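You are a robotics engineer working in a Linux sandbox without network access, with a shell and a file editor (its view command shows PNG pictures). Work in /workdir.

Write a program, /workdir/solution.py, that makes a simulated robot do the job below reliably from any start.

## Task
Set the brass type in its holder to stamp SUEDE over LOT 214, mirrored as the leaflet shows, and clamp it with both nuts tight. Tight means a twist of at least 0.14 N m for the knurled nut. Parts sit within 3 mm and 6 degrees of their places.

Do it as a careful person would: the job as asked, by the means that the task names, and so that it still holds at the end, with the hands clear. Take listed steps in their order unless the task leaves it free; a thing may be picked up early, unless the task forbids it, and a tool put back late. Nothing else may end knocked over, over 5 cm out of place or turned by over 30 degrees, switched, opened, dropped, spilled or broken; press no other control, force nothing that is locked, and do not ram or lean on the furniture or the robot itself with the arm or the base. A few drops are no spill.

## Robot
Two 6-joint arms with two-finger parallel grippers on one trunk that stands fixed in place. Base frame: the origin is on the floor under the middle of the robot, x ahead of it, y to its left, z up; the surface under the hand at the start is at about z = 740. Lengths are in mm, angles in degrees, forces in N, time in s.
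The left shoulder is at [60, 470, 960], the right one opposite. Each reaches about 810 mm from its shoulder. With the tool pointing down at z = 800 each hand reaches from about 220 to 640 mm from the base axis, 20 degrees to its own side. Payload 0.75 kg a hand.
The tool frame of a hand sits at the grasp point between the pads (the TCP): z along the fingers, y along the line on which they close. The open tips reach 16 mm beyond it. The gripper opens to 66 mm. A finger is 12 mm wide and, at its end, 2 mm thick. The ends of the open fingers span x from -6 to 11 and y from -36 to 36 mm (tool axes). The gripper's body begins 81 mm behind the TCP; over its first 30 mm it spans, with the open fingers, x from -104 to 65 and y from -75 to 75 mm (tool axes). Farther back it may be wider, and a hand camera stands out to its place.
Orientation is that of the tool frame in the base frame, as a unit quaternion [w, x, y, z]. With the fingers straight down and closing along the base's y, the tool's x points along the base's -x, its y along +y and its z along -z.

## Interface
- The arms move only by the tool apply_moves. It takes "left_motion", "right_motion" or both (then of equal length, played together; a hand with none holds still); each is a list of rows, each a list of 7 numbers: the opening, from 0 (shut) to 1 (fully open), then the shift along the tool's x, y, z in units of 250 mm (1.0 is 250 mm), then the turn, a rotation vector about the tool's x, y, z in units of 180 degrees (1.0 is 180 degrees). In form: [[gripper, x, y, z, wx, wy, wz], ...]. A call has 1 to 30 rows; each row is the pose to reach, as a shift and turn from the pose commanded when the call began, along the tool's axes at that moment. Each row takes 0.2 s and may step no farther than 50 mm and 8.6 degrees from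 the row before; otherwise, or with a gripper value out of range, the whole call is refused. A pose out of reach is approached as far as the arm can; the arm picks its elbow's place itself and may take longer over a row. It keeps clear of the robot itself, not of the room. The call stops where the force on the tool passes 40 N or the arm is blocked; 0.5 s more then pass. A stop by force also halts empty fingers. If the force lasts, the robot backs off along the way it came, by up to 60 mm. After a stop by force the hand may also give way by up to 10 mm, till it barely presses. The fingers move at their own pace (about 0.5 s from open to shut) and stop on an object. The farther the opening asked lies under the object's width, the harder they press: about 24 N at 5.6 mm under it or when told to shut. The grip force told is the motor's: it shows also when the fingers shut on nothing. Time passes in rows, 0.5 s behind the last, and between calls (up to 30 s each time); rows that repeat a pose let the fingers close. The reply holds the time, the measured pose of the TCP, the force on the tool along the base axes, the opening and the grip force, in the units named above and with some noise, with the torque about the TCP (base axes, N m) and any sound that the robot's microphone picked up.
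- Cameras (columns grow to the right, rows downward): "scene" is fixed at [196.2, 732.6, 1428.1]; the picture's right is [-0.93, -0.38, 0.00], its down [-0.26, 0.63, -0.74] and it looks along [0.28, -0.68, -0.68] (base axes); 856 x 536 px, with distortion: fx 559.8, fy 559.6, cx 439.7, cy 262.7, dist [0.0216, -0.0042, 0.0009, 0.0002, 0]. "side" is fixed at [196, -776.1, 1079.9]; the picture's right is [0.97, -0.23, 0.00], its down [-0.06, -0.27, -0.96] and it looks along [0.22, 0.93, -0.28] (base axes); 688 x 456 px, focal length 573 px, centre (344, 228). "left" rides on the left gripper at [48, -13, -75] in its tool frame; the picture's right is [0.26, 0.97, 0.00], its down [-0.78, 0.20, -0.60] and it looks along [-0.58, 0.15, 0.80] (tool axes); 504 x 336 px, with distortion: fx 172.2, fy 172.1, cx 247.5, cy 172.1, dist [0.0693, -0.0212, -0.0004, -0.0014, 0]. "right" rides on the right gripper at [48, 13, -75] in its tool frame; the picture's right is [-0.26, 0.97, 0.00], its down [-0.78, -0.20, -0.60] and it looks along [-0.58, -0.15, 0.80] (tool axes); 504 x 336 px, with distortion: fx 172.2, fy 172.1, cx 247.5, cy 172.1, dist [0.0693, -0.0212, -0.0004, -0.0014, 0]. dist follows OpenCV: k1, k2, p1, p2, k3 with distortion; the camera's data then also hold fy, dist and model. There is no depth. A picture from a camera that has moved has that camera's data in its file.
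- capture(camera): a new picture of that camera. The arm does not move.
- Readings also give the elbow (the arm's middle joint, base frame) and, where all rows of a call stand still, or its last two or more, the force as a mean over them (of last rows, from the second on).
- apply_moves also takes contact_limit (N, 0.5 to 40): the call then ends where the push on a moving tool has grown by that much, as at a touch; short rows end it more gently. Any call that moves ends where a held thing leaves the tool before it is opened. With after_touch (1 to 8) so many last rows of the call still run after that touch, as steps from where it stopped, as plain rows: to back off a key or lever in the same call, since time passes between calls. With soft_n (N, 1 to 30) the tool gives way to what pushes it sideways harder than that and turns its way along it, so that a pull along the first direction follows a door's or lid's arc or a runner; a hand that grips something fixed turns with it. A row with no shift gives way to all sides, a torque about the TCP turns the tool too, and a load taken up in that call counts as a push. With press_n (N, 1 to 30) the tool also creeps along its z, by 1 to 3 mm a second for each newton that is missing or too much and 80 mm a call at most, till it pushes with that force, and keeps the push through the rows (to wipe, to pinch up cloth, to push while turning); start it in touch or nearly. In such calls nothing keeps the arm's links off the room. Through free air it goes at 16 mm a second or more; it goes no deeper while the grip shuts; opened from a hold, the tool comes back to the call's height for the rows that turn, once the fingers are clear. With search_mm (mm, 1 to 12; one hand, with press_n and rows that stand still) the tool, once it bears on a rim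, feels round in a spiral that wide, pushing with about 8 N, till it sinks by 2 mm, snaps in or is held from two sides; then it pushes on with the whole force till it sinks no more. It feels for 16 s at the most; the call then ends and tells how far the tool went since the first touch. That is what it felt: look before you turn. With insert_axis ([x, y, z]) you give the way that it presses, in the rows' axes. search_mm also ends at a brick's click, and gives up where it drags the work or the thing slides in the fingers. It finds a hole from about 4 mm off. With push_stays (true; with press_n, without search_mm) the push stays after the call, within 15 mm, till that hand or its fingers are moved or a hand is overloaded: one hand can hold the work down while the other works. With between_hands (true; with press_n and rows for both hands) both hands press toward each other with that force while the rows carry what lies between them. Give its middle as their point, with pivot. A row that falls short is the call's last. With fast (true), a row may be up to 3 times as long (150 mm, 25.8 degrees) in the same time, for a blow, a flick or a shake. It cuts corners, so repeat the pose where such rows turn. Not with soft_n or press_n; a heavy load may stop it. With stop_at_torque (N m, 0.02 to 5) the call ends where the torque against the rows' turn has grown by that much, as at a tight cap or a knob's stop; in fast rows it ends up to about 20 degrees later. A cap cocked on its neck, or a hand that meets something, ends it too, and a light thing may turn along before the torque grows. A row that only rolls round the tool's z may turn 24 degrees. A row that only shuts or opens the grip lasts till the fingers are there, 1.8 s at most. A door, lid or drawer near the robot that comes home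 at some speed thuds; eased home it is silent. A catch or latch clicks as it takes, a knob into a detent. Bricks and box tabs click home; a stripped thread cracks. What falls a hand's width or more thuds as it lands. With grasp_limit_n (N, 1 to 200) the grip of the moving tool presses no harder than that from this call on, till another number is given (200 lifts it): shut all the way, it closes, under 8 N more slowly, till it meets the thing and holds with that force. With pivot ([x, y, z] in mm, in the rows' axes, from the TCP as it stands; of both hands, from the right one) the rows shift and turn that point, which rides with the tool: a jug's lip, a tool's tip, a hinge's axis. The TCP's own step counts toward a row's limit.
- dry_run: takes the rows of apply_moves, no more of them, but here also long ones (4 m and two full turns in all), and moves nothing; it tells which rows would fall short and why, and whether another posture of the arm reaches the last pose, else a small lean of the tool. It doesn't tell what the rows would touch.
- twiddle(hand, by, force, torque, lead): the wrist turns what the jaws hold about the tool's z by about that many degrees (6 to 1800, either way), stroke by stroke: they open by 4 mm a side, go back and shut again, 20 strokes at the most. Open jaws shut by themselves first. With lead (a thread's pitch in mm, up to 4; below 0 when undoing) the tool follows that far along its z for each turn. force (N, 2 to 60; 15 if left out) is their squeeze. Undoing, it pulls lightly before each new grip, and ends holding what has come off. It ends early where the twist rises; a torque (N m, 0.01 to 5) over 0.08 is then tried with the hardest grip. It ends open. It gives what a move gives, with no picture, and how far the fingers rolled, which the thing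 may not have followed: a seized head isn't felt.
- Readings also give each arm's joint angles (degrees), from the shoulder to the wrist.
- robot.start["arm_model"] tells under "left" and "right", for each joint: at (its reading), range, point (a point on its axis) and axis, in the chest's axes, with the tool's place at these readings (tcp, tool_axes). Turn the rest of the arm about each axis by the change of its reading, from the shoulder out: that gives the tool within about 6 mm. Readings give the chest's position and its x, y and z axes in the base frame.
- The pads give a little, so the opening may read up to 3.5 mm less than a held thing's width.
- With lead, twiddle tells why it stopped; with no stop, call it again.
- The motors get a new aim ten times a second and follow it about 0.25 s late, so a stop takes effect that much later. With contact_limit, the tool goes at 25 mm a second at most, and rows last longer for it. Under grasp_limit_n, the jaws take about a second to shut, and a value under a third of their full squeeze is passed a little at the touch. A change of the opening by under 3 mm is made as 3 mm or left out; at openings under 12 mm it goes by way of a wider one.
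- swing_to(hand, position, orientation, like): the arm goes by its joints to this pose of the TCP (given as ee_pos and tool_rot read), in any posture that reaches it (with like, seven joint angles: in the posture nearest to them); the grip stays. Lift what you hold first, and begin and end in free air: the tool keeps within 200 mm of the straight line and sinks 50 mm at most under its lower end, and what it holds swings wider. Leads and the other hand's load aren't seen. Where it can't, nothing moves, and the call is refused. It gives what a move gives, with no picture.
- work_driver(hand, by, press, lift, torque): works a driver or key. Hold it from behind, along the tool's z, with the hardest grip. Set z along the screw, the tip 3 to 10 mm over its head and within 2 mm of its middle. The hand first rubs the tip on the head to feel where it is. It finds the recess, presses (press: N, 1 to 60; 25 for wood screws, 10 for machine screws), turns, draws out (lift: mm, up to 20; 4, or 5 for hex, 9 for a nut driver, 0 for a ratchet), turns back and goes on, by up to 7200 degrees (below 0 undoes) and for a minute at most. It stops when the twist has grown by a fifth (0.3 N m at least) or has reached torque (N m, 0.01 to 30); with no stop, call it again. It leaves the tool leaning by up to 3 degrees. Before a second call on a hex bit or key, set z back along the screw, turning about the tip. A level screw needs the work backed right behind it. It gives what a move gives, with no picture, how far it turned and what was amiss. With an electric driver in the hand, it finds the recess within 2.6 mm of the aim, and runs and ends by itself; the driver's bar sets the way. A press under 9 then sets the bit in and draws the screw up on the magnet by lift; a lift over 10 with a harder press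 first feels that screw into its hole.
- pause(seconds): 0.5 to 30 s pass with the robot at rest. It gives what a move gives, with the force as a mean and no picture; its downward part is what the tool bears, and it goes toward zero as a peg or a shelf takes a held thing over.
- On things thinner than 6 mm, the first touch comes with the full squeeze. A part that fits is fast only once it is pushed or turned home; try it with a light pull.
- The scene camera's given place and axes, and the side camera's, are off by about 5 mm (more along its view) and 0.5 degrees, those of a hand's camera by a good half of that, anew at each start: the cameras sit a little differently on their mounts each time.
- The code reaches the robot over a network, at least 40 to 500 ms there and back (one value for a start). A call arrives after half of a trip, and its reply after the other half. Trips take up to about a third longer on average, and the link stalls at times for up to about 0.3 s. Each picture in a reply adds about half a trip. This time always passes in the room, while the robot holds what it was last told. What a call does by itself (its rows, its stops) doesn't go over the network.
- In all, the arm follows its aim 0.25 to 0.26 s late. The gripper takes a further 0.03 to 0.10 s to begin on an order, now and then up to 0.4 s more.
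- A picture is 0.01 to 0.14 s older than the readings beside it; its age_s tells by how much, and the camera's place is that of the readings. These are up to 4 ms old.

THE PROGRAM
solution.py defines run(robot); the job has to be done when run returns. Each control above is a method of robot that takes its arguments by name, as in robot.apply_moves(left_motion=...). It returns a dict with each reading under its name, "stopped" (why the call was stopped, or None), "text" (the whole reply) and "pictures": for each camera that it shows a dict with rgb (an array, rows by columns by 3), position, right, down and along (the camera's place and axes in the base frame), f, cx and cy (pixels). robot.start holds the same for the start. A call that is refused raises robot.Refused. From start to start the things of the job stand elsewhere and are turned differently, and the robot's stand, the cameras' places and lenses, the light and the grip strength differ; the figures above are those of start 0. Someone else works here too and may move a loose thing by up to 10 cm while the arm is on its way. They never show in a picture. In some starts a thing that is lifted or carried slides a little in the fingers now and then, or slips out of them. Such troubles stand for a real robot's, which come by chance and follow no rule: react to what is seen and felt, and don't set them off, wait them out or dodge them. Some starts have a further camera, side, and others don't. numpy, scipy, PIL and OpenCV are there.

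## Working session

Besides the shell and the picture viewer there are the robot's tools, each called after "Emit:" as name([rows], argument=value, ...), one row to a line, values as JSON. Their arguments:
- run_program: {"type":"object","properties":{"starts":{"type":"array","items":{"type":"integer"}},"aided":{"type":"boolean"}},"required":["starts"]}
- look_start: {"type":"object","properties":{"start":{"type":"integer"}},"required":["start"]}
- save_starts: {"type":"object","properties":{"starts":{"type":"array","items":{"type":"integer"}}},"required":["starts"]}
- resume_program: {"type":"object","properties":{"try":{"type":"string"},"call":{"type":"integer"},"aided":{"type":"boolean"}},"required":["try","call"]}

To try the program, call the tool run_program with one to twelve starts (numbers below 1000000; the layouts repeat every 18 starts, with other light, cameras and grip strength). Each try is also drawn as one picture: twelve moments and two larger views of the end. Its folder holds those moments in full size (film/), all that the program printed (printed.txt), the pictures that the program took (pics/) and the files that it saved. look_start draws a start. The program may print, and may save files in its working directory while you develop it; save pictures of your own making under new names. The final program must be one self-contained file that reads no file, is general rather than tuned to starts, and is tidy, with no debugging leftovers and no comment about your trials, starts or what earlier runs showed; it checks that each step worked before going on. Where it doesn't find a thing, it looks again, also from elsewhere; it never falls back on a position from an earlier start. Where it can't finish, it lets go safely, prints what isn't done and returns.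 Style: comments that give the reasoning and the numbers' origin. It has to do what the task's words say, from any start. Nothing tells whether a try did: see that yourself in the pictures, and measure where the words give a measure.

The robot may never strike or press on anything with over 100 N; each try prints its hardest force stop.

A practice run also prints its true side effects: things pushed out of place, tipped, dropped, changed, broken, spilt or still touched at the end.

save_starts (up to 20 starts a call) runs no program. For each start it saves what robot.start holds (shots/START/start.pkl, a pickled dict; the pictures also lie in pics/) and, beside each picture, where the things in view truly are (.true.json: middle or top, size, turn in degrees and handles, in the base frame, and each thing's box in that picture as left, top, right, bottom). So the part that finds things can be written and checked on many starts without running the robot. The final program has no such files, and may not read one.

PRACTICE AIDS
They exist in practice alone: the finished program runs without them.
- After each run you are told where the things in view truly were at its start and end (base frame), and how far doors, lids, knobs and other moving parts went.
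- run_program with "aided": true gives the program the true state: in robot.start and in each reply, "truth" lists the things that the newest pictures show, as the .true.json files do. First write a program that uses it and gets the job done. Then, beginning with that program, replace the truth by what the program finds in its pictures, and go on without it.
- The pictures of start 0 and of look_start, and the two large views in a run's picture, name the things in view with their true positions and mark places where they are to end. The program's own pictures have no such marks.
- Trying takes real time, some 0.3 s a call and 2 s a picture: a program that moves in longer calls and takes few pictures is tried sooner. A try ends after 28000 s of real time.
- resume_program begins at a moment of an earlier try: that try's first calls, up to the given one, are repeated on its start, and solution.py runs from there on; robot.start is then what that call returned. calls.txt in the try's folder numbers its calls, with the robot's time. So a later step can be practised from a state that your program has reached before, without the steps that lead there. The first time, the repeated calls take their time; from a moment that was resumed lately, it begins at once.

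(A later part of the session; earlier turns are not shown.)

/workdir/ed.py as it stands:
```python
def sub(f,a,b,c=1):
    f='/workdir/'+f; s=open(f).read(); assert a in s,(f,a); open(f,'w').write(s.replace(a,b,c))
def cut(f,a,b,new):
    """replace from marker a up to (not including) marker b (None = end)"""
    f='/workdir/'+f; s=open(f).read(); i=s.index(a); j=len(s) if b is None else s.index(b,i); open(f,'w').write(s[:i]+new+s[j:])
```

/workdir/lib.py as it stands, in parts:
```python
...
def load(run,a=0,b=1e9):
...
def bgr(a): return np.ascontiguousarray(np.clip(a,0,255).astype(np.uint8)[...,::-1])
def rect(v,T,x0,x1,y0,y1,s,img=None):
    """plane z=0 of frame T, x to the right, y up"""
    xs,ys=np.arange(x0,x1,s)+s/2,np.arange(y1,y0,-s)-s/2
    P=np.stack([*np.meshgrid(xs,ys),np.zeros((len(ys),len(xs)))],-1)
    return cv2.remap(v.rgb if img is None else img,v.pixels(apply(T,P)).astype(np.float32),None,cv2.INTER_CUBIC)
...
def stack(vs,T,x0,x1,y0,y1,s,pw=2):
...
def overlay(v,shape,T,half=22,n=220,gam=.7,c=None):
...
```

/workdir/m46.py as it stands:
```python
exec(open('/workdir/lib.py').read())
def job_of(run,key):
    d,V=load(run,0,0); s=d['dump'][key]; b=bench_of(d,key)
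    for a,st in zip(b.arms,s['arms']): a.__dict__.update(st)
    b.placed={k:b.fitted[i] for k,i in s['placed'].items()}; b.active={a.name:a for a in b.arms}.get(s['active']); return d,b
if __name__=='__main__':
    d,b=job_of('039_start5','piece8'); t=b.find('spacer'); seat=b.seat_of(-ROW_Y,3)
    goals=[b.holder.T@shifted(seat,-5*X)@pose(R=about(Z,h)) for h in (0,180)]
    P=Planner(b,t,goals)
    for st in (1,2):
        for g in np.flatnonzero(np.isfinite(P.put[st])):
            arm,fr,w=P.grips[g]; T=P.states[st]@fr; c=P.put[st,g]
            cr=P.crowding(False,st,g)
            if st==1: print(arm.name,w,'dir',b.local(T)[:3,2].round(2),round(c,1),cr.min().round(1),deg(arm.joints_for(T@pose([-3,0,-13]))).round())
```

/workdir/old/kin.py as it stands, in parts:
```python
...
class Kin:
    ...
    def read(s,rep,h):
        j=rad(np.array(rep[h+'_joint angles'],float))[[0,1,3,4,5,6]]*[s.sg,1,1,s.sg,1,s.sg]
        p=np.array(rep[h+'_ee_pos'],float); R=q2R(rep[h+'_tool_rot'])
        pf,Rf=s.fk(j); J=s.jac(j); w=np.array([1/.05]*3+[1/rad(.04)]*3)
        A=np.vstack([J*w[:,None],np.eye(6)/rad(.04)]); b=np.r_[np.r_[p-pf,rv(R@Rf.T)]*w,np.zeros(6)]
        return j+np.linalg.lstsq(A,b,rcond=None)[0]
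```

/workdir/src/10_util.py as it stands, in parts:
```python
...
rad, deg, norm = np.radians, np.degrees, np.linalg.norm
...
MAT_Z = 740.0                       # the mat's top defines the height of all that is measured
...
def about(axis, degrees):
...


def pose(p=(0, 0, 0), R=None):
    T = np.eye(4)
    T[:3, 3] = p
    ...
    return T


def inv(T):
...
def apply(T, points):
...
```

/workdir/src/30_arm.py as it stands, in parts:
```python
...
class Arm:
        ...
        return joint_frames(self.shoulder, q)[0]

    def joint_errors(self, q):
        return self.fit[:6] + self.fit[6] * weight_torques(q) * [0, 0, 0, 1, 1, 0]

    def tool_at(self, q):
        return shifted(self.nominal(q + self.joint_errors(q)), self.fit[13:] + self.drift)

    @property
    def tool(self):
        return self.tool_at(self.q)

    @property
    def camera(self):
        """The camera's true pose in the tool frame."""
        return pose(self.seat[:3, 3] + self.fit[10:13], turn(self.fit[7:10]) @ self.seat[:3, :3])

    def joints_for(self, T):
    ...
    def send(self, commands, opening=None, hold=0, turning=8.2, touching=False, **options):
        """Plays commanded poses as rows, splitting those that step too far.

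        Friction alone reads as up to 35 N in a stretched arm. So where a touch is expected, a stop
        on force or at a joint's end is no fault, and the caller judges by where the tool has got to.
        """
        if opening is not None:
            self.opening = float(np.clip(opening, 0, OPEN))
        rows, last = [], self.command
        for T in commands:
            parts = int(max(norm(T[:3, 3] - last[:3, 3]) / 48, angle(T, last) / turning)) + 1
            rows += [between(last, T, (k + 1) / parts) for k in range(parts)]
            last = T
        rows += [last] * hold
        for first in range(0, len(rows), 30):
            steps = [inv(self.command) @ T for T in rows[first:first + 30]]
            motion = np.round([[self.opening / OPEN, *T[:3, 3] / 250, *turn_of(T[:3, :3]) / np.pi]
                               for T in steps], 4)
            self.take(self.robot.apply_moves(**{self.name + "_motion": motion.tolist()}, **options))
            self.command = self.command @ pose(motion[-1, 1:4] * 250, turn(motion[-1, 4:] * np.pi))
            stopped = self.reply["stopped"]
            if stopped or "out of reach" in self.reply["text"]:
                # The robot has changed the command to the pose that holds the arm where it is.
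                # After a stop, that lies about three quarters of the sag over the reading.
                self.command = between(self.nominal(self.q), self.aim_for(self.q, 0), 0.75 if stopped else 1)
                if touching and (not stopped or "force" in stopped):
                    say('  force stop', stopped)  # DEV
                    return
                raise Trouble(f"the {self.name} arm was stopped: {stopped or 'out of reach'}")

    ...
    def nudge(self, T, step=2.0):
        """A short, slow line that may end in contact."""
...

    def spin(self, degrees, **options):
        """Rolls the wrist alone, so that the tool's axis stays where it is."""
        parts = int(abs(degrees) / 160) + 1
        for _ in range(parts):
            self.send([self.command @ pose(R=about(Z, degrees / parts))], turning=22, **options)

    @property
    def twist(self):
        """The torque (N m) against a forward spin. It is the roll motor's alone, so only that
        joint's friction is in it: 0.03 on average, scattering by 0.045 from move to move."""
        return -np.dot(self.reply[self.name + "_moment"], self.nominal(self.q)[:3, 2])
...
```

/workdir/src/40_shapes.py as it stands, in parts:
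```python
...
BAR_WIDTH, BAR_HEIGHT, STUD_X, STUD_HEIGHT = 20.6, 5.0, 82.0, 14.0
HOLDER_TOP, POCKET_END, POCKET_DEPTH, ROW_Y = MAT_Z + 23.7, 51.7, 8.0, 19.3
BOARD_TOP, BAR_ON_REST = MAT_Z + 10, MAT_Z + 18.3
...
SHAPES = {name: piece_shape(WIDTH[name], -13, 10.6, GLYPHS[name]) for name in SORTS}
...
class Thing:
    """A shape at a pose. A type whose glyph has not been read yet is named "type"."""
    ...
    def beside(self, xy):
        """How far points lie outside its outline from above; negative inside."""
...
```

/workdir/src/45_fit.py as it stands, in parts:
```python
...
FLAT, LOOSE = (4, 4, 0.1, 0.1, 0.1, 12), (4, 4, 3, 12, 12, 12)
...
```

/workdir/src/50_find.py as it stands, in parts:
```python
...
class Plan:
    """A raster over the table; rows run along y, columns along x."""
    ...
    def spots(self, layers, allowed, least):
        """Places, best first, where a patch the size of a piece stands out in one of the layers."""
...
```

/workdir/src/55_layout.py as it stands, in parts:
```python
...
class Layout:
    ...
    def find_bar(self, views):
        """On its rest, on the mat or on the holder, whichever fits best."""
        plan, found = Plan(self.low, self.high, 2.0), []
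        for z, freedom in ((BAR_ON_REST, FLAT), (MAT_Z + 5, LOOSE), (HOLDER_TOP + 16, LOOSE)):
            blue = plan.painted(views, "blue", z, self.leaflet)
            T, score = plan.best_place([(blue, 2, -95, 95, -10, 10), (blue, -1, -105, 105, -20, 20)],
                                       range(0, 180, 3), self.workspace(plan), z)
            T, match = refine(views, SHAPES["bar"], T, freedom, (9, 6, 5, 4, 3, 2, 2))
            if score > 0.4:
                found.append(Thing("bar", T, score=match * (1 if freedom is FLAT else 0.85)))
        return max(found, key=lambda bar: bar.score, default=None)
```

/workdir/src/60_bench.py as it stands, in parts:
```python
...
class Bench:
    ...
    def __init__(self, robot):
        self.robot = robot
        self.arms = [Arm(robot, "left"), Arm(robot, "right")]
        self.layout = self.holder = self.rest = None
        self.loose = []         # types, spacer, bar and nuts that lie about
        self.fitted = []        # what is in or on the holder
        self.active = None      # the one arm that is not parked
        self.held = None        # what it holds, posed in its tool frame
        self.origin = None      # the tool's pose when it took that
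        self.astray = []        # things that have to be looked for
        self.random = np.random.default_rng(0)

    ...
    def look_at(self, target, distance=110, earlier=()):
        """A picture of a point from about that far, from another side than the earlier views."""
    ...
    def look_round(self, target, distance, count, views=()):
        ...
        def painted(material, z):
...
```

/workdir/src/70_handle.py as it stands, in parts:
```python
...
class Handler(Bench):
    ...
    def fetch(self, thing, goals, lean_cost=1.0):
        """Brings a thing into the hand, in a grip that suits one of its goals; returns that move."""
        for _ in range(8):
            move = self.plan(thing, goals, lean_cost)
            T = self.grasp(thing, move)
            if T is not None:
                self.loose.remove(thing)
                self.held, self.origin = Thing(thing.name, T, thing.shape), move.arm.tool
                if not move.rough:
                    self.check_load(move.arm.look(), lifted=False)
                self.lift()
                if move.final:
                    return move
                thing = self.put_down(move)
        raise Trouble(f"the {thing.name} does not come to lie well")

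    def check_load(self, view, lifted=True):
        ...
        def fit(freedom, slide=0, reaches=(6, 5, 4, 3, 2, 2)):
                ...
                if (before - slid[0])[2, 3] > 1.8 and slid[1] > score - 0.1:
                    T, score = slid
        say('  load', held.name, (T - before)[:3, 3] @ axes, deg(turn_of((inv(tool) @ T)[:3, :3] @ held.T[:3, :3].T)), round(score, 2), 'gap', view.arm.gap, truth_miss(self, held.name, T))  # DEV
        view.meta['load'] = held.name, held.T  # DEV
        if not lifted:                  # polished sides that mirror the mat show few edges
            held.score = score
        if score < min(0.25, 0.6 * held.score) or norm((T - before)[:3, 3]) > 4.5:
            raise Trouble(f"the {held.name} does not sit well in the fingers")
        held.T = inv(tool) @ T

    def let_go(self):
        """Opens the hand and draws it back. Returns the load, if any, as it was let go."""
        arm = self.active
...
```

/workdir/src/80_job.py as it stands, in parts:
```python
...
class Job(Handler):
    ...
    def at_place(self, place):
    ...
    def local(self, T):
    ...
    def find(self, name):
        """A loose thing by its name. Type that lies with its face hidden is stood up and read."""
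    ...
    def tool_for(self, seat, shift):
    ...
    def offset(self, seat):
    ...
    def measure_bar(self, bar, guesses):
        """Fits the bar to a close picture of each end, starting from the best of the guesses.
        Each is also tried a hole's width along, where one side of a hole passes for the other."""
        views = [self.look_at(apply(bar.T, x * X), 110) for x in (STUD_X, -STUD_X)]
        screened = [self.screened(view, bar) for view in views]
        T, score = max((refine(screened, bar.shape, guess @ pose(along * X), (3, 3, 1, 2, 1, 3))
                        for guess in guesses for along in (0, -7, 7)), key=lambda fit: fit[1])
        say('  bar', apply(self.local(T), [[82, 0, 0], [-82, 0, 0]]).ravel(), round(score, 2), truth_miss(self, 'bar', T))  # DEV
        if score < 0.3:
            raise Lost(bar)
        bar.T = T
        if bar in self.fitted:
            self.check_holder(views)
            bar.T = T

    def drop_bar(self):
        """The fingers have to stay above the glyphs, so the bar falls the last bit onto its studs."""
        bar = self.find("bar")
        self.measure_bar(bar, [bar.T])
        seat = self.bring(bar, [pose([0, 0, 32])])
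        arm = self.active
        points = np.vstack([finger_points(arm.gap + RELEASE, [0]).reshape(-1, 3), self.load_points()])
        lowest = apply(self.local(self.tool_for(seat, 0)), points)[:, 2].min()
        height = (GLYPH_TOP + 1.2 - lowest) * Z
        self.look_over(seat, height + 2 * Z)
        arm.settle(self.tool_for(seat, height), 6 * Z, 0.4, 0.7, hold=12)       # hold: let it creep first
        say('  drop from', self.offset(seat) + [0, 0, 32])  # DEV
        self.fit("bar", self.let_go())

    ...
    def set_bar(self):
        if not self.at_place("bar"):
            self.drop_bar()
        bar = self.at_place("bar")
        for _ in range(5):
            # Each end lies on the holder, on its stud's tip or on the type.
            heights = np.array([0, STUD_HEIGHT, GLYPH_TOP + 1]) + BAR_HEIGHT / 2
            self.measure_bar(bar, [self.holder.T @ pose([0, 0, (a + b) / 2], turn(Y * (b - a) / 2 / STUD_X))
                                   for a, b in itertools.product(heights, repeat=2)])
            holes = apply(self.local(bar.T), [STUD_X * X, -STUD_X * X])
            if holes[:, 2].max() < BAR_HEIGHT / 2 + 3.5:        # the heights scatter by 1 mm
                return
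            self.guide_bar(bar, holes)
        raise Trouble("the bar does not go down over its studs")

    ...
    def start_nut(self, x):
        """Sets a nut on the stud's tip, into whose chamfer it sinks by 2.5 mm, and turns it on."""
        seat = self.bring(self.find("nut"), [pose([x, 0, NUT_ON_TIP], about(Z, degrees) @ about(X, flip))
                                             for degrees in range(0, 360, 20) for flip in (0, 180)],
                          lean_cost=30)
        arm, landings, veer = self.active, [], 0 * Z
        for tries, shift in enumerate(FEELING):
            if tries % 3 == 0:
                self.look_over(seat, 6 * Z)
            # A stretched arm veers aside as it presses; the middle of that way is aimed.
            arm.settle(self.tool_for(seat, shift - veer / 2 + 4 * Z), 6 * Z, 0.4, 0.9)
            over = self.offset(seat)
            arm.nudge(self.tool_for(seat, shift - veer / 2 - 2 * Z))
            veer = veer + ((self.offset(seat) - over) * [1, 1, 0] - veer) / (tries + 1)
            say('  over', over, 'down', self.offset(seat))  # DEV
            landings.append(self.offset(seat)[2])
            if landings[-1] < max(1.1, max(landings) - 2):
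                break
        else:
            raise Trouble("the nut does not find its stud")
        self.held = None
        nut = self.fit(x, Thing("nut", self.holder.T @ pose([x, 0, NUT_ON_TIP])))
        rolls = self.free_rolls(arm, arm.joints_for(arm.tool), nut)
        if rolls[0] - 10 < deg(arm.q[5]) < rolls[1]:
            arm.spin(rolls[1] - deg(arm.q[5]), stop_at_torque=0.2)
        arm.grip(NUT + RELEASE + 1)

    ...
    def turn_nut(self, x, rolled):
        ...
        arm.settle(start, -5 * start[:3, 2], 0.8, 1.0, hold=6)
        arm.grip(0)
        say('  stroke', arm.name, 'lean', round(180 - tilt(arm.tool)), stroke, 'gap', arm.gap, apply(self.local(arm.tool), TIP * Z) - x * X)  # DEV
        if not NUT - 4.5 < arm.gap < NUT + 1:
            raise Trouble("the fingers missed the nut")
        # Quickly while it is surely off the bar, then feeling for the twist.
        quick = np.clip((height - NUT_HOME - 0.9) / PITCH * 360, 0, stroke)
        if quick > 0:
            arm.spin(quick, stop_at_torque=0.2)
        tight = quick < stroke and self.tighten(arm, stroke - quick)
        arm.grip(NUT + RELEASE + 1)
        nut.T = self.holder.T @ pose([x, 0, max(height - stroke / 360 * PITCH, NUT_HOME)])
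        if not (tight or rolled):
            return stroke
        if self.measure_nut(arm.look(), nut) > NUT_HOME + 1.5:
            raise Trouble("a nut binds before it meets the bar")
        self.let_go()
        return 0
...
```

```bash
cd /workdir && cat > m68.py <<'E'
exec(open('/workdir/m46.py').read().split("if __name__")[0])
d,b=job_of('052_start6','tightening the second nut')
_,V=load('052_start6',600,612); print([v.call for v in V])
_,W=load('052_start6',997,1020); print([v.call for v in W])
H=b.holder.T
ims=[]
for v in V[:3]:
    ims.append(bgr(rect(v,H@pose([0,0,8]),20,130,-60,60,.4)))
for vs in (V[:3],W[:10]):
    plan=Plan(b.layout.low-[30,80],b.layout.high+[0,80],2.0)
    g=np.where(b.holder.beside(plan.xy)<0,HOLDER_TOP,MAT_Z)
    L=[plan.painted(vs,'steel',g+z,b.layout.leaflet) for z in (7,17)]
    free=b.holder.beside(plan.xy)<5
    print([apply(inv(H),np.array([*xy,0]))[:2].round() for xy in plan.spots(L,free,.1)])
    P=apply(H,np.stack([*np.meshgrid(np.arange(20,130,.4),np.arange(60,-60,-.4)),np.zeros((300,275))],-1))
    uv=((P[...,:2]-plan.xy[0,0])/2).astype(np.float32)
    ims.append(cv2.cvtColor(np.uint8(255*cv2.remap(L[0],uv,None,cv2.INTER_LINEAR)),cv2.COLOR_GRAY2BGR))
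cv2.imwrite('o.png',np.hstack(ims))
E
python3 m68.py
```

```text
[603, 605, 608, 610, 612]
[999, 1001, 1003, 1005, 1007, 1009, 1013, 1015, 1017, 1019]
[array([-58.,  30.]), array([-75., -18.]), array([75., 12.]), array([-52.,  -9.]), array([-81.,  19.]), array([103.,  28.]), array([-62., -44.]), array([-27., -14.]), array([ 53., -19.]), array([ 38., -49.]), array([-4., -7.]), array([ 35., -19.]), array([25., 12.])]
[array([79., 31.]), array([-62.,  34.]), array([ 71., -24.]), array([84.,  3.]), array([-67., -14.]), array([-80.,   3.]), array([ 9., 15.]), array([-48.,   5.]), array([-40.,  -9.])]
```

View /workdir/o.png

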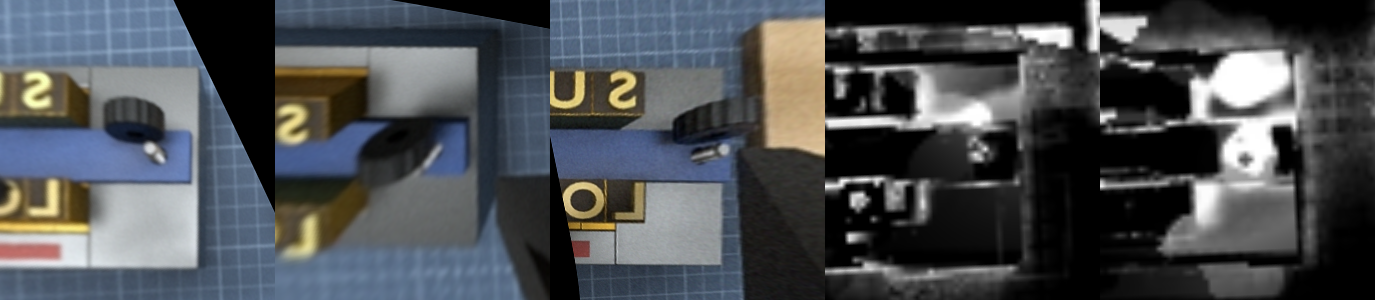

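```bash
cd /workdir && sed -n '/STEP laying/,$p' runs/052_start3/say.txt | cut -c1-200 | head -40; cat > m69.py <<'E'
exec(open('/workdir/m46.py').read().split("if __name__")[0])
d,b=job_of('052_start3','laying on the bar')
_,V=load('052_start3',400,407); print([v.call for v in V])
H=b.holder.T; ims=[]
for v,x in zip(V,(82,-82)):
    for c in (82,-82):
        ims.append(overlay(v,SHAPES['bar'],H@pose([0,0,2.5]),45,300,c=apply(H,[c,0,3])))
cv2.imwrite('o.png',np.hstack(ims))
E
python3 m69.py; grep -h "  bar \[" runs/0[45]*/say.txt | awk '{print}' | cut -c1-150 | head -70
```

```text
[364 871s] STEP laying on the bar
[368 878s]   bar [-116.28  136.95   -4.86   41.77   93.2    -5.18] 0.58 true[ 0.49 -0.73  0.12] yaw 0 tilt 2/0
[370 886s]   confirm bar [ 0.28 -0.01 -0.  ] 0.62 True true[ 0.76 -0.74  0.11] yaw 0 tilt 2/0
[375 900s]   grasp bar left lean 26 width 21.067768704818057 gap 20.5 final False [ 0.12  0.24 -0.35]
[383 923s]   confirm bar [-1.55 -2.14 -0.01] 0.72 True true[0.12 0.16 0.49] yaw 0 tilt 0/0
[385 927s]   confirm bar [-1.97  0.06 -0.03] 0.67 True true[-0.3   0.2   0.46] yaw 0 tilt 0/0
[389 938s]   grasp bar left lean 23 width 20.6 gap 20.5 final True [ 0.2   0.24 -0.14]
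[390 938s]   load bar [-0.   -0.03 -0.04] [-1.28 -0.45 -0.42] 0.61 gap 20.5 true[ 1.49  0.07 -0.2 ] yaw -0 tilt 2/0
[394 954s]   load bar [-0.   -0.19 -0.36] [-0.17  0.56 -0.16] 0.63 gap 20.5 true[ 0.65 -1.26  0.89] yaw 0 tilt 1/2
[394 954s]   holder [0.04 0.17] -0.18 0.83 [True]
[396 957s]   load bar [0.   0.26 0.29] [-0.44 -0.22  0.02] 0.63 gap 20.5 true[ 0.47 -2.06 -0.02] yaw -1 tilt 0/2
[396 957s]   holder [ 0.02 -0.18] 0.0 0.8 [True]
[401 982s]   drop from [-0.2   0.16 21.18]
[407 994s]   bar [ 80.63  -4.2   20.95 -82.39  -0.47   3.52] 0.58 true[-2.04 -0.2   8.61] yaw -1 tilt 6/0
[407 994s]   holder [0.13 0.3 ] 0.01 0.65 [True, True]
[410 1004s]   confirm bar [-0.68  3.18 -0.01] 0.14 False true[-2.72  2.98  8.59] yaw -1 tilt 6/0
[410 1004s] TROUBLE the bar is not where it was expected
[423 1034s]   bar [-123.92    4.49  -11.36   40.07    6.16  -10.62] 0.09 true[-14.62  -0.25 -16.71] yaw 1 tilt 7/0
[423 1034s] TROUBLE the bar is not where it was expected
[435 1061s]   bar [-81.29  -0.61  -2.54  82.59   4.62  -6.21] 0.34 true[ 5.57  0.11 -0.02] yaw 2 tilt 1/0
[435 1061s] TROUBLE the bar cannot be taken where it lies
[448 1095s]   bar [-84.94  -1.4    9.63  78.84  -3.21  17.77] 0.53 true[-2.16  2.26 10.05] yaw 0 tilt 14/0
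[448 1095s] TROUBLE the bar cannot be taken where it lies
[461 1132s]   bar [-81.83  -1.22  -2.58  82.05   4.44  -5.69] 0.19 true[5.11 0.6  0.22] yaw 2 tilt 1/0
[461 1132s] TROUBLE the bar is not where it was expected
[474 1164s]   bar [-93.67   0.19  -4.69  70.33  -0.16  -5.26] 0.28 true[ 2.01 12.08 -0.64] yaw 0 tilt 1/0
[474 1164s] TROUBLE the bar is not where it was expected
[487 1197s]   bar [-80.12   1.79  15.93  83.83  -0.42  12.74] 0.42 true[ 1.44 -2.22 10.69] yaw -0 tilt 3/0
[490 1211s]   confirm bar [-1.24  3.36 -0.01] 0.33 True true[ 0.2   1.13 10.68] yaw 0 tilt 3/0
[490 1211s] TROUBLE the bar is not where it was expected
[502 1237s]   bar [-69.95   2.24  15.37  93.91   6.05   9.88] 0.19 true[  6.17 -11.82   8.99] yaw 2 tilt 8/0
[502 1237s] TROUBLE the bar is not where it was expected
[505 1246s] END cpu 65 MB 403
[405, 407]
[565 1311s]   bar [-109.82 -147.59   -5.08 -185.22   -1.95   -5.73] 0.52 true[0.3  0.46 0.39] yaw 0 tilt 2/0
[589 1377s]   bar [ 82.58  -1.09   2.07 -81.41   0.39   3.25] 0.54 true[-0.56  0.64 -0.55] yaw -0 tilt 1/0
[498 1070s]   bar [  67.21 -166.17   -5.46  -96.18 -152.04   -6.01] 0.59 true[0.99 0.3  0.22] yaw -0 tilt 2/0
[504 1080s]   bar [  67.22 -166.03   -5.2   -96.2  -152.4    -6.4 ] 0.54 true[1.1  0.3  0.15] yaw 0 tilt 2/0
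[510 1089s]   bar [  67.22 -166.22   -5.51  -96.2  -152.53   -6.61] 0.6 true[ 1.26  0.3  -0.1 ] yaw -0 tilt 2/0
[516 1099s]   bar [  67.31 -166.61   -6.27  -96.07 -152.32   -6.73] 0.49 true[ 1.35  0.41 -0.54] yaw -0 tilt 2/0
[522 1108s]   bar [  67.06 -166.64   -6.28  -96.31 -152.31   -6.45] 0.51 true[ 1.37  0.17 -0.41] yaw -0 tilt 2/0
[528 1116s]   bar [  67.19 -166.68   -6.21  -96.2  -152.54   -7.  ] 0.54 true[ 1.5   0.3  -0.65] yaw -0 tilt 3/0
[534 1129s]   bar [  67.32 -166.78   -6.25  -96.04 -152.28   -6.61] 0.51 true[ 1.42  0.44 -0.47] yaw -0 tilt 2/0
[540 1138s]   bar [  67.1  -166.58   -6.23  -96.28 -152.42   -6.59] 0.6 true[ 1.39  0.2  -0.45] yaw -0 tilt 2/0
[581 1228s]   bar [-99.98  90.48  -4.82  63.28 106.    -4.8 ] 0.48 true[0.5  0.63 0.66] yaw 0 tilt 0/0
[604 1286s]   bar [ 81.89  -0.56   3.12 -82.1   -1.26   3.86] 0.46 true[-0.3   0.96  0.07] yaw -0 tilt 2/0
[5 1065s]   bar [  67.26 -166.54   -6.1   -96.09 -151.99   -6.08] 0.52 true[ 0.56  0.47 -0.13] yaw -0 tilt 2/0
[40 1144s]   bar [ 82.35  -1.22   5.06 -81.63  -0.46   2.44] 0.49 true[0.7  0.45 0.14] yaw -1 tilt 1/0
[53 1170s]   bar [ 81.14  -1.44   1.96 -82.86  -1.34   2.07] 0.54 true[ 1.26  0.55 -1.59] yaw -0 tilt 3/0
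[431 922s]   bar [-170.86   -6.27   -6.48 -127.56  151.91   -5.53] 0.47 true[-0.11 -0.27 -0.22] yaw 0 tilt 2/0
[457 986s]   bar [ 81.46   0.25   3.07 -82.53   0.11   2.48] 0.4 true[-0.31 -0.36 -0.43] yaw -0 tilt 0/0
[409 1001s]   bar [-74.95 147.09  -5.13  89.03 144.52  -5.08] 0.55 true[ 0.51 -0.25  0.08] yaw -0 tilt 1/0
[445 1086s]   bar [-260.03  -51.06   -9.06 -123.19   39.3   -10.77] 0.47 true[ 3.86 -4.64  1.07] yaw 0 tilt 1/180
[460 1123s]   bar [-270.59  -58.27  -11.42 -133.73   32.08  -10.88] 0.52 true[-2.77  6.28 -0.18] yaw 0 tilt 2/180
[480 1172s]   bar [ 83.44  -2.33  15.48 -80.53  -0.44  17.97] 0.31 true[-1.15 -8.52 -0.92] yaw -1 tilt 2/180
[509 1242s]   bar [ 80.96   0.63  17.75 -83.02   2.26  16.22] 0.44 true[-0.2  -7.61 -0.66] yaw -1 tilt 3/180
[539 1313s]   bar [ 77.54   0.34  18.33 -86.46   0.79  17.16] 0.7 true[ 0.25 -0.28  0.06] yaw -0 tilt 1/180
[553 1342s]   bar [ 82.2    0.25   3.55 -81.8    0.45   3.27] 0.63 true[ 0.86 -0.38 -0.26] yaw -0 tilt 1/180
[368 798s]   bar [158.92 117.92  -5.09 143.19 -45.32  -6.17] 0.56 true[-0.54  0.14 -0.08] yaw 0 tilt 2/0
[405 893s]   bar [ 81.58   0.18   3.02 -82.42   0.27   3.26] 0.53 true[-0.68  0.32 -0.31] yaw -0 tilt 1/0
[468 1173s]   bar [-88.61  77.07  -5.32  74.16  97.07  -5.28] 0.63 true[-0.46 -0.11  0.16] yaw 0 tilt 1/0
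[487 1216s]   bar [ 82.11   0.6    2.89 -81.89   0.36   2.66] 0.58 true[ 0.88  0.5  -0.76] yaw 0 tilt 1/0
[393 882s]   bar [-69.14 131.88  -5.39  93.3  109.3   -5.23] 0.45 true[0.27 0.1  0.31] yaw -0 tilt 1/0
[412 921s]   bar [ 81.58  -0.5    3.4  -82.42   0.22   2.61] 0.45 true[ 0.08 -0.21 -0.38] yaw 0 tilt 1/0
[328 727s]   bar [-95.69 180.51  -4.69  68.27 183.9   -6.08] 0.51 true[-0.64  0.2  -0.02] yaw -0 tilt 1/0
[348 771s]   bar [ 82.23   0.92   2.51 -81.76   0.42   3.48] 0.48 true[-0.37  0.11 -0.53] yaw -0 tilt 1/0
[439 966s]   bar [-161.51 -116.74   -5.02 -162.37   47.26   -5.56] 0.41 true[0.22 0.75 0.48] yaw -0 tilt 1/0
[464 1036s]   bar [ 81.49   0.18   3.2  -82.51   0.3    2.02] 0.5 true[ 0.7   0.64 -0.43] yaw -0 tilt 1/0
[382 786s]   bar [-91.7  121.6   -4.58  72.28 124.07  -4.22] 0.56 true[ 0.15 -0.21  0.81] yaw 0 tilt 1/0
[408 853s]   bar [ 81.41  -0.24   5.09 -82.56   0.24   1.94] 0.57 true[ 0.28 -0.6  -0.05] yaw 0 tilt 1/0
[423 884s]   bar [ 81.08   0.63   2.6  -82.91   0.06   4.44] 0.47 true[-0.41 -0.44 -0.06] yaw 0 tilt 1/0
[438 918s]   bar [ 82.11  -0.34   4.37 -81.89  -0.27   4.04] 0.57 true[0.07 0.19 0.59] yaw 0 tilt 2/0
[453 948s]   bar [ 82.28   0.23   3.91 -81.72   0.11   2.98] 0.5 true[-0.39 -0.18 -0.22] yaw 0 tilt 2/0
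[409 827s]   bar [-32.85 117.06  -5.48 129.88 137.35  -3.85] 0.54 true[-0.54  0.34  0.82] yaw 0 tilt 1/0
[430 864s]   bar [ 81.63   0.34   2.42 -82.37  -0.21   3.75] 0.53 true[ 0.3   0.29 -0.42] yaw 0 tilt 1/0
[376 889s]   bar [-42.83  94.69  -4.91 120.19  76.78  -4.05] 0.55 true[-0.63 -0.48  0.93] yaw -0 tilt 1/0
[400 954s]   bar [ 84.65  -0.35  16.62 -79.35   0.04  16.93] 0.65 true[-0.71 -0.72 -0.78] yaw -0 tilt 1/0
[415 990s]   bar [ 81.36   0.36   3.27 -82.64  -0.94   3.28] 0.53 true[ 0.01 -0.59 -0.28] yaw -1 tilt 0/0
[448 1006s]   bar [  67.32 -166.48   -6.26  -96.06 -152.2    -6.16] 0.54 true[ 1.01  0.23 -0.1 ] yaw -0 tilt 2/0
[487 1096s]   bar [ 82.5    0.37   2.63 -81.49  -0.43   4.12] 0.57 true[ 0.27  0.44 -0.05] yaw 0 tilt 1/0
[368 878s]   bar [-116.28  136.95   -4.86   41.77   93.2    -5.18] 0.58 true[ 0.49 -0.73  0.12] yaw 0 tilt 2/0
[407 994s]   bar [ 80.63  -4.2   20.95 -82.39  -0.47   3.52] 0.58 true[-2.04 -0.2   8.61] yaw -1 tilt 6/0
[423 1034s]   bar [-123.92    4.49  -11.36   40.07    6.16  -10.62] 0.09 true[-14.62  -0.25 -16.71] yaw 1 tilt 7/0
[435 1061s]   bar [-81.29  -0.61  -2.54  82.59   4.62  -6.21] 0.34 true[ 5.57  0.11 -0.02] yaw 2 tilt 1/0
[448 1095s]   bar [-84.94  -1.4    9.63  78.84  -3.21  17.77] 0.53 true[-2.16  2.26 10.05] yaw 0 tilt 14/0
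[461 1132s]   bar [-81.83  -1.22  -2.58  82.05   4.44  -5.69] 0.19 true[5.11 0.6  0.22] yaw 2 tilt 1/0
[474 1164s]   bar [-93.67   0.19  -4.69  70.33  -0.16  -5.26] 0.28 true[ 2.01 12.08 -0.64] yaw 0 tilt 1/0
[487 1197s]   bar [-80.12   1.79  15.93  83.83  -0.42  12.74] 0.42 true[ 1.44 -2.22 10.69] yaw -0 tilt 3/0
[502 1237s]   bar [-69.95   2.24  15.37  93.91   6.05   9.88] 0.19 true[  6.17 -11.82   8.99] yaw 2 tilt 8/0
[475 1093s]   bar [-110.02 -147.79   -6.18 -185.05   -1.96   -5.47] 0.43 true[ 0.15 -0.53  0.07] yaw 0 tilt 2/0
[496 1145s]   bar [ 82.29  -0.27   2.27 -81.71   0.37   3.31] 0.46 true[-0.35  0.14 -0.31] yaw -0 tilt 1/0
[479 1106s]   bar [-124.51  110.82   -5.32   39.09  122.34   -4.76] 0.63 true[-0.55 -0.47  0.2 ] yaw -0 tilt 1/0
[505 1179s]   bar [ 81.37  -0.17   2.3  -82.63  -0.01   2.86] 0.49 true[-0.07  0.88 -1.07] yaw -0 tilt 0/0
[433 886s]   bar [-99.76  90.5   -5.4   63.53 105.73  -5.06] 0.5 true[0.44 0.2  0.04] yaw 0 tilt 1/0
[453 927s]   bar [ 82.2   -0.6    3.65 -81.8   -0.1    3.32] 0.59 true[ 0.2   0.69 -0.16] yaw 0 tilt 1/0
[524 1277s]   bar [-74.57 147.07  -4.31  89.4  144.46  -5.73] 0.64 true[ 0.55 -0.15  0.17] yaw 0 tilt 0/0
[560 1375s]   bar [ 82.03   0.01   2.93 -81.96   1.06   4.07] 0.63 true[-0.2   0.87 -0.15] yaw -0 tilt 1/0
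```

View /workdir/o.png

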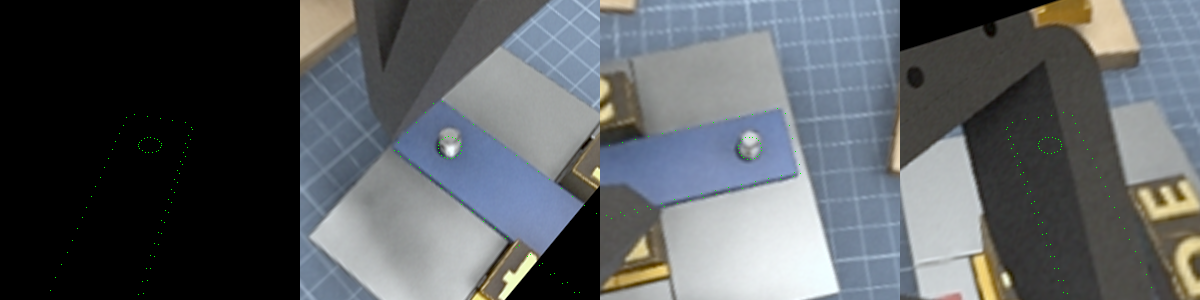

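```bash
cd /workdir && awk -F'[][ ]' '$2>=730 && $2<=800' runs/052_start41/say.txt | grep -v holder | cut -c1-200; grep -h TROUBLE runs/05*/say.txt | sed 's/^\[[^]]*\] //' | cut -c1-90 | sort | uniq -c | sort -rn; cat m60.py; python3 m60.py 42 | cut -c1-200
```

```text
[732 1335s]   stroke left lean 0 320 gap 19.3 [-0.43 -0.53  8.9 ]
[740 1347s]   nut [-82.06   0.02  11.96] 0.51 true[0.61 0.64 1.24] yaw 48 tilt 0/0
[744 1359s]   stroke left lean 0 320 gap 19.5 [-0.17 -0.28  7.64]
[747 1364s] TROUBLE the left arm was stopped: stopped in row 5 (left hand): the torque grew by the amount asked; the commanded pose is now the measured one
[756 1383s]   nut [-82.08   0.01  10.68] 0.44 true[ 0.24 -0.23 -0.04] yaw -31 tilt 0/0
[762 1401s]   stroke left lean 0 320 gap 20.7 [ 0.59 -0.1   6.9 ]
[763 1402s] TROUBLE the left arm was stopped: stopped in row 4 (left hand): the torque grew by the amount asked; the commanded pose is now the measured one
[771 1413s]   nut [-82.03  -0.04  10.86] 0.44 true[ 0.48 -0.02  0.15] yaw -32 tilt 0/0
[775 1425s]   stroke left lean 0 320 gap 20.7 [ 0.2  -0.19  7.69]
[776 1426s] TROUBLE the left arm was stopped: stopped in row 3 (left hand): the torque grew by the amount asked; the commanded pose is now the measured one
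[784 1437s]   nut [-82.08  -0.    10.5 ] 0.42 true[ 0.41  0.17 -0.2 ] yaw -32 tilt 0/0
[788 1449s]   stroke left lean 0 320 gap 20.7 [ 0.04 -0.23  7.06]
[789 1450s] TROUBLE the left arm was stopped: stopped in row 2 (left hand): the torque grew by the amount asked; the commanded pose is now the measured one
[797 1460s]   nut [-82.04  -0.08   9.51] 0.44 true[ 0.33  0.33 -1.19] yaw -32 tilt 0/0
[799 1465s]   stroke left lean 0 320 gap 20.7 [ 0.7  -0.18  7.55]
      8 TROUBLE the spacer does not sit well in the fingers
      6 TROUBLE the bar is not where it was expected
      6 TROUBLE no nut was found
      4 TROUBLE the type is not where it was expected
      3 TROUBLE the nut is not where it was expected
      2 TROUBLE the right arm was stopped: stopped in row 6 (right hand): the held thing left the 
      2 TROUBLE the nut does not find its stud
      2 TROUBLE the bar cannot be taken where it lies
      1 TROUBLE the right arm does not get to its place
      1 TROUBLE the left arm was stopped: stopped in row 6 (left hand): the held thing left the to
      1 TROUBLE the left arm was stopped: stopped in row 5 (left hand): the torque grew by the amo
      1 TROUBLE the left arm was stopped: stopped in row 5 (left hand): the held thing left the to
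      1 TROUBLE the left arm was stopped: stopped in row 4 (left hand): the torque grew by the amo
      1 TROUBLE the left arm was stopped: stopped in row 3 (left hand): the torque grew by the amo
      1 TROUBLE the left arm was stopped: stopped in row 2 (left hand): the torque grew by the amo
      1 TROUBLE the T is not where it was expected
      1 TROUBLE the S is not where it was expected
      1 TROUBLE the L is not where it was expected
      1 TROUBLE the E is not where it was expected
exec(open('/workdir/lib.py').read())
import os,re
def things(rep):
    th=rep.get('truth') or []
    return th['things'] if isinstance(th,dict) else th
for f in sorted(glob.glob('runs/0[3-9]*/log.pkl')):
    if int(f[5:8])<int(sys.argv[1]): continue
    try: d=pickle.load(open(f,'rb'))
    except Exception: continue
    for i,(n,kw,rep) in enumerate(d['log']):
        if 'left the tool' in (rep.get('stopped') or ''):
            h='left' if 'left_motion' in kw else 'right'
            j=i-1
            while d['log'][j][0]=='capture': j-=1
            p0=np.array(d['log'][j][2][h+'_ee_pos']); p1=np.array(rep[h+'_ee_pos'])
            A,B=things(d['log'][i-1][2]),things(d['log'][min(i+2,len(d['log'])-1)][2])
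            w,x,y,z=rep[h+'_tool_rot']; R=Rotation.from_quat([x,y,z,w]).as_matrix()
            mv=[(t['name'],t['centre'],t['tilt']) for t in B if all(norm(np.array(t['centre'])-u['centre'])>2 for u in A) and 'centre' in t]
            print(f[5:-8],i,re.search(r'row \d+',rep['stopped']).group(),'of',len(kw[h+'_motion']),p0,p1,'tz',R[:,2],'tx',R[:,0],'grip',d['log'][j][2][h+'_grip_force'],mv[:2], 'thud' in rep['text'])
042_start1 113 row 8 of 9 [349.9  20.2 769. ] [350.2  20.8 825.3] tz [-0.05 -0.   -1.  ] tx [-0.07  1.    0.  ] grip 32.8 [('brass type', [392.0, 14.0, 750.0], 90)] False
042_start1 272 row 7 of 8 [414.1  -9.3 776.7] [414.4 -10.5 822.5] tz [ 0.2  -0.07 -0.98] tx [ 0.96 -0.2   0.21] grip 32.9 [('brass type', [367.0, 8.0, 747.0], 90)] False
042_start5 470 row 6 of 9 [356.1 317.4 766.4] [357.9 318.8 817.9] tz [ 0.11 -0.07 -0.99] tx [ 0.52 -0.84  0.12] grip 32.2 [('brass type', [366.0, 318.0, 753.0], 0)] False
043_start17 614 row 3 of 4 [500.   -7.2 795.3] [500.3  -6.1 800.1] tz [ 0.11  0.19 -0.97] tx [-0.35 -0.91 -0.22] grip 0.0 [] False
045_start3 381 row 9 of 9 [364.1 -52.6 766.2] [364.1 -52.4 822.1] tz [ 0.08 -0.23 -0.97] tx [-0.2   0.95 -0.24] grip 33.1 [('brass type', [104.0, -139.0, 54.0], 99)] True
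045_start6 432 row 10 of 30 [459.5 327.3 815.8] [476.3 264.5 831.1] tz [ 0.04  0.08 -1.  ] tx [-0.64  0.77  0.04] grip 32.7 [('clamp bar', [460.0, 268.0, 752.0], 180)] False
048_start6 10 row 6 of 30 [448.9 217.2 815. ] [437.3 207.8 826.6] tz [ 0.05 -0.45 -0.89] tx [-0.37 -0.84  0.4 ] grip 9.1 [('knurled nut', [351.0, 169.0, 744.0], 0)] False
049_start3 29 row 6 of 6 [362.7 -48.4 765.2] [363.8 -48.9 823.1] tz [ 0.08 -0.24 -0.97] tx [ 0.16 -0.96  0.25] grip 8.5 [('brass type', [361.0, 47.0, 750.0], 99)] False
049_start3 56 row 7 of 30 [354.8  41.2 816.6] [363.7  74.4 837.1] tz [ 0.39  0.03 -0.92] tx [-0.9  -0.18 -0.39] grip 8.2 [('brass type', [-169.0, 77.0, 54.0], 90)] True
050_start13 154 row 6 of 6 [ 578.5 -180.2  766.3] [ 580.1 -180.2  822.5] tz [ 0.12  0.23 -0.96] tx [0.54 0.8  0.26] grip 33.1 [('brass type', [602.0, -182.0, 753.0], 0)] False
050_start9 656 row 5 of 5 [385.  152.1 787.5] [393.4 150.3 789.6] tz [ 0.06  0.01 -1.  ] tx [ 0.89 -0.45  0.05] grip 23.7 [('type holder', [367.0, 78.0, 759.0], 0), ('brass type', [385.0, 34.0, 769.0]
052_start37 104 row 6 of 6 [ 566.1 -109.7  764.9] [ 567.6 -108.9  819.4] tz [ 0.21  0.33 -0.92] tx [0.56 0.73 0.39] grip 33.2 [('brass type', [549.0, -137.0, 750.0], 90)] False
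052_start6 323 row 6 of 6 [621.4 270.8 766.2] [622.7 270.8 817.8] tz [ 0.16 -0.19 -0.97] tx [ 0.42 -0.87  0.24] grip 33.3 [('brass type', [647.0, 247.0, 748.0], 90)] False
```

```bash
cd /workdir && grep -l "does not find its stud" runs/05*/say.txt; for f in runs/05*/say.txt; do echo $f $(sed -n '/STEP tightening the first/,$p' $f | grep -E " over |STEP|TROUBLE" | sed -E 's/.*STEP.*/|/; s/.*TROUBLE.*/T/; s/.*down \[ *[-0-9.]+ +[-0-9.]+ +([-0-9.]+) *\].*/\1/' | tr '\n' ' '); done; grep -h "END" runs/05*/say.txt; cat ed.py
```

```text
runs/051_start35/say.txt
runs/050_start11/say.txt
runs/050_start12/say.txt | 1.85 -0.09 | 2.47 -0.27
runs/050_start13/say.txt | 1.52 2.34 2.58 -0.55 | -0.29
runs/050_start9/say.txt | 2.52 2.35 2.44 -0.97 | 2.74 2.67 -0.09 T
runs/051_start11/say.txt | -0.32 | 2.36 2.36 2.5 -0.43
runs/051_start14/say.txt | 1.78 -0.78 | 0.01
runs/051_start15/say.txt | -0.18 | 2.69 3.05 2.5 -0.36
runs/051_start16/say.txt | 2.27 -0.64 | 0.06
runs/051_start35/say.txt | 3.12 -0.19 | 2.72 2.75 2.3 2.33 2.41 1.44 2.59 2.7 1.98 T 2.49 2.38 2.34 2.26 2.3 2.43 2.42 2.58 2.44 T 1.62 2.29 2.38 2.19 2.3 -0.6
runs/052_start3/say.txt
runs/052_start37/say.txt | -0.35 | -0.93
runs/052_start38/say.txt | 2.27 2.84 2.58 2.76 -0.25 | 2.23 2.71 0.32
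runs/052_start41/say.txt | -0.44 | 0.26 T T T T
runs/052_start6/say.txt | 0.86 T T 2.29 -0.71 | T T T T T T T T
[527 1188s] END cpu 54 MB 356
[969 2123s] END cpu 61 MB 516
[723 1487s] END cpu 55 MB 505
[680 1335s] END cpu 43 MB 563
[839 1661s] END cpu 52 MB 509
[747 1448s] END cpu 72 MB 566
[743 1384s] END cpu 49 MB 562
[747 1617s] END cpu 45 MB 498
[1304 2454s] END cpu 76 MB 565
[505 1246s] END cpu 65 MB 403
[835 1714s] END cpu 69 MB 568
[845 1830s] END cpu 59 MB 573
[810 1479s] END cpu 49 MB 504
[1684 4085s] END cpu 145 MB 588
def sub(f,a,b,c=1):
    f='/workdir/'+f; s=open(f).read(); assert a in s,(f,a); open(f,'w').write(s.replace(a,b,c))
def cut(f,a,b,new):
    """replace from marker a up to (not including) marker b (None = end)"""
    f='/workdir/'+f; s=open(f).read(); i=s.index(a); j=len(s) if b is None else s.index(b,i); open(f,'w').write(s[:i]+new+s[j:])
```

```bash
cd /workdir && cp -r src old/src_ctx11 && cat > e1.py <<'E'
from ed import *
# torque stops are no fault where a touch is expected
sub('src/30_arm.py','''        Friction alone reads as up to 35 N in a stretched arm. So where a touch is expected, a stop
        on force or at a joint's end is no fault, and the caller judges by where the tool has got to.
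''','''        Friction alone reads as up to 35 N in a stretched arm. So where a touch is expected, a stop on
        force, on torque or at a joint's end is no fault; the caller judges by where the tool has got to.
''')
sub('src/30_arm.py','''if touching and (not stopped or "force" in stopped):''','''if touching and (not stopped or "force" in stopped or "torque" in stopped):''')
cut('src/30_arm.py','    def spin(self','    @property\n    def twist','''    def spin(self, degrees, **options):
        """Rolls the wrist alone, so that the tool's axis stays where it is. Returns how far."""
        start, parts = self.q[5], int(abs(degrees) / 160) + 1
        for _ in range(parts):
            self.send([self.command @ pose(R=about(Z, degrees / parts))], turning=22, **options)
            if self.reply["stopped"]:
                return deg(self.q[5] - start)
        return degrees

''')
sub('src/80_job.py','''            arm.spin(rolls[1] - deg(arm.q[5]), stop_at_torque=0.2)''','''            arm.spin(rolls[1] - deg(arm.q[5]), stop_at_torque=0.2, touching=True)''')
sub('src/80_job.py','''            arm.spin(quick, stop_at_torque=0.2)
''','''            quick = arm.spin(quick, stop_at_torque=0.2, touching=True)
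''')
# the nut's landing does not count on a slide
sub('src/60_bench.py','''        self.origin = None      # the tool's pose when it took that
''','''        self.origin = None      # the tool's pose when it took that
        self.slid = 0           # how far that seems to have slid down since
''')
sub('src/70_handle.py','''                self.held, self.origin = Thing(thing.name, T, thing.shape), move.arm.tool
''','''                self.held, self.origin, self.slid = Thing(thing.name, T, thing.shape), move.arm.tool, 0
''')
sub('src/70_handle.py','''        held.T = inv(tool) @ T

    def let_go''','''        held.T = inv(tool) @ T
        self.slid += (before - T)[2, 3]

    def let_go''')
sub('src/80_job.py','''            arm.nudge(self.tool_for(seat, shift - veer / 2 - 2 * Z))
''','''            # Seen nearly along its axis, a nut may seem to have slid when it has not.
            arm.nudge(self.tool_for(seat, shift - veer / 2 - (2 + self.slid) * Z))
''')
sub('src/80_job.py','''            landings.append(self.offset(seat)[2])
''','''            landings.append(self.offset(seat)[2] + self.slid)
''')
# bar: two pictures of each end
sub('src/80_job.py','''        """Fits the bar to a close picture of each end, starting from the best of the guesses.
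''','''        """Fits the bar to two close pictures of each end, starting from the best of the guesses.
''')
sub('src/80_job.py','''        views = [self.look_at(apply(bar.T, x * X), 110) for x in (STUD_X, -STUD_X)]
''','''        views = [view for x in (STUD_X, -STUD_X) for view in self.look_round(apply(bar.T, x * X), 110, 2)]
''')
sub('src/80_job.py','''    def drop_bar(self):
        """The fingers have to stay above the glyphs, so the bar falls the last bit onto its studs."""
        bar = self.find("bar")
''','''    def drop_bar(self, bar):
        """The fingers have to stay above the glyphs, so the bar falls the last bit onto its studs."""
''')
sub('src/80_job.py','''        if not self.at_place("bar"):
            self.drop_bar()
''','''        if not self.at_place("bar"):
            bar = self.find("bar")
            if (abs(apply(self.local(bar.T), [STUD_X * X, -STUD_X * X])[:, :2]) < [STUD_X + 12, 8]).all():
                self.loose.remove(self.fit("bar", bar))     # it lies between the rows already
            else:
                self.drop_bar(bar)
''')
sub('src/55_layout.py','''        """On its rest, on the mat or on the holder, whichever fits best."""
        plan, found = Plan(self.low, self.high, 2.0), []
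        for z, freedom in ((BAR_ON_REST, FLAT), (MAT_Z + 5, LOOSE), (HOLDER_TOP + 16, LOOSE)):
''','''        """On its rest, on the mat, on the holder or on what stands in it, whichever fits best."""
        plan, found = Plan(self.low, self.high, 2.0), []
        for z in (BAR_ON_REST, MAT_Z + 5, HOLDER_TOP + 3, HOLDER_TOP + 16):
            freedom = FLAT if z == BAR_ON_REST else LOOSE
''')
E
python3 e1.py && cat > m70.py <<'E'
exec(open('/workdir/m46.py').read().split("if __name__")[0])
d,b=job_of('052_start3','laying on the bar')
for a,c in ((411,419),(424,431),(436,444),(449,457),(462,470),(475,483),(491,498)):
    _,V=load('052_start3',a,c); V=V[:3]
    t=b.layout.find_bar(V)
    print([v.call for v in V], t and (apply(b.local(t.T),[82*X,-82*X]).ravel().round(1),round(t.score,2)))
E
python3 m70.py
```

```text
[414, 416, 419] (array([-81.8,  -0.4,   3.1,  82.2,  -0.3,   3.9]), np.float64(0.44))
[427, 429, 431] (array([-82.7,  -0.3,   2.8,  81.3,  -0.2,   5.6]), np.float64(0.38))
[439, 441, 444] (array([-109.6,   -0.1,    3. ,   54.4,   -0.5,    3.6]), np.float64(0.34))
[452, 454, 457] (array([-81.1,   0.2,   5.3,  82.9,  -0.4,   2.4]), np.float64(0.44))
[465, 467, 470] (array([-82.8,  -0.4,   3.6,  81.2,  -0.2,   2.9]), np.float64(0.44))
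[478, 481, 483] (array([-82.8,  -0.4,   3.6,  81.2,  -1. ,   3.7]), np.float64(0.37))
[494, 496, 498] (array([-82.7,   0.1,   3.9,  81.3,  -0.5,   3.3]), np.float64(0.42))
```

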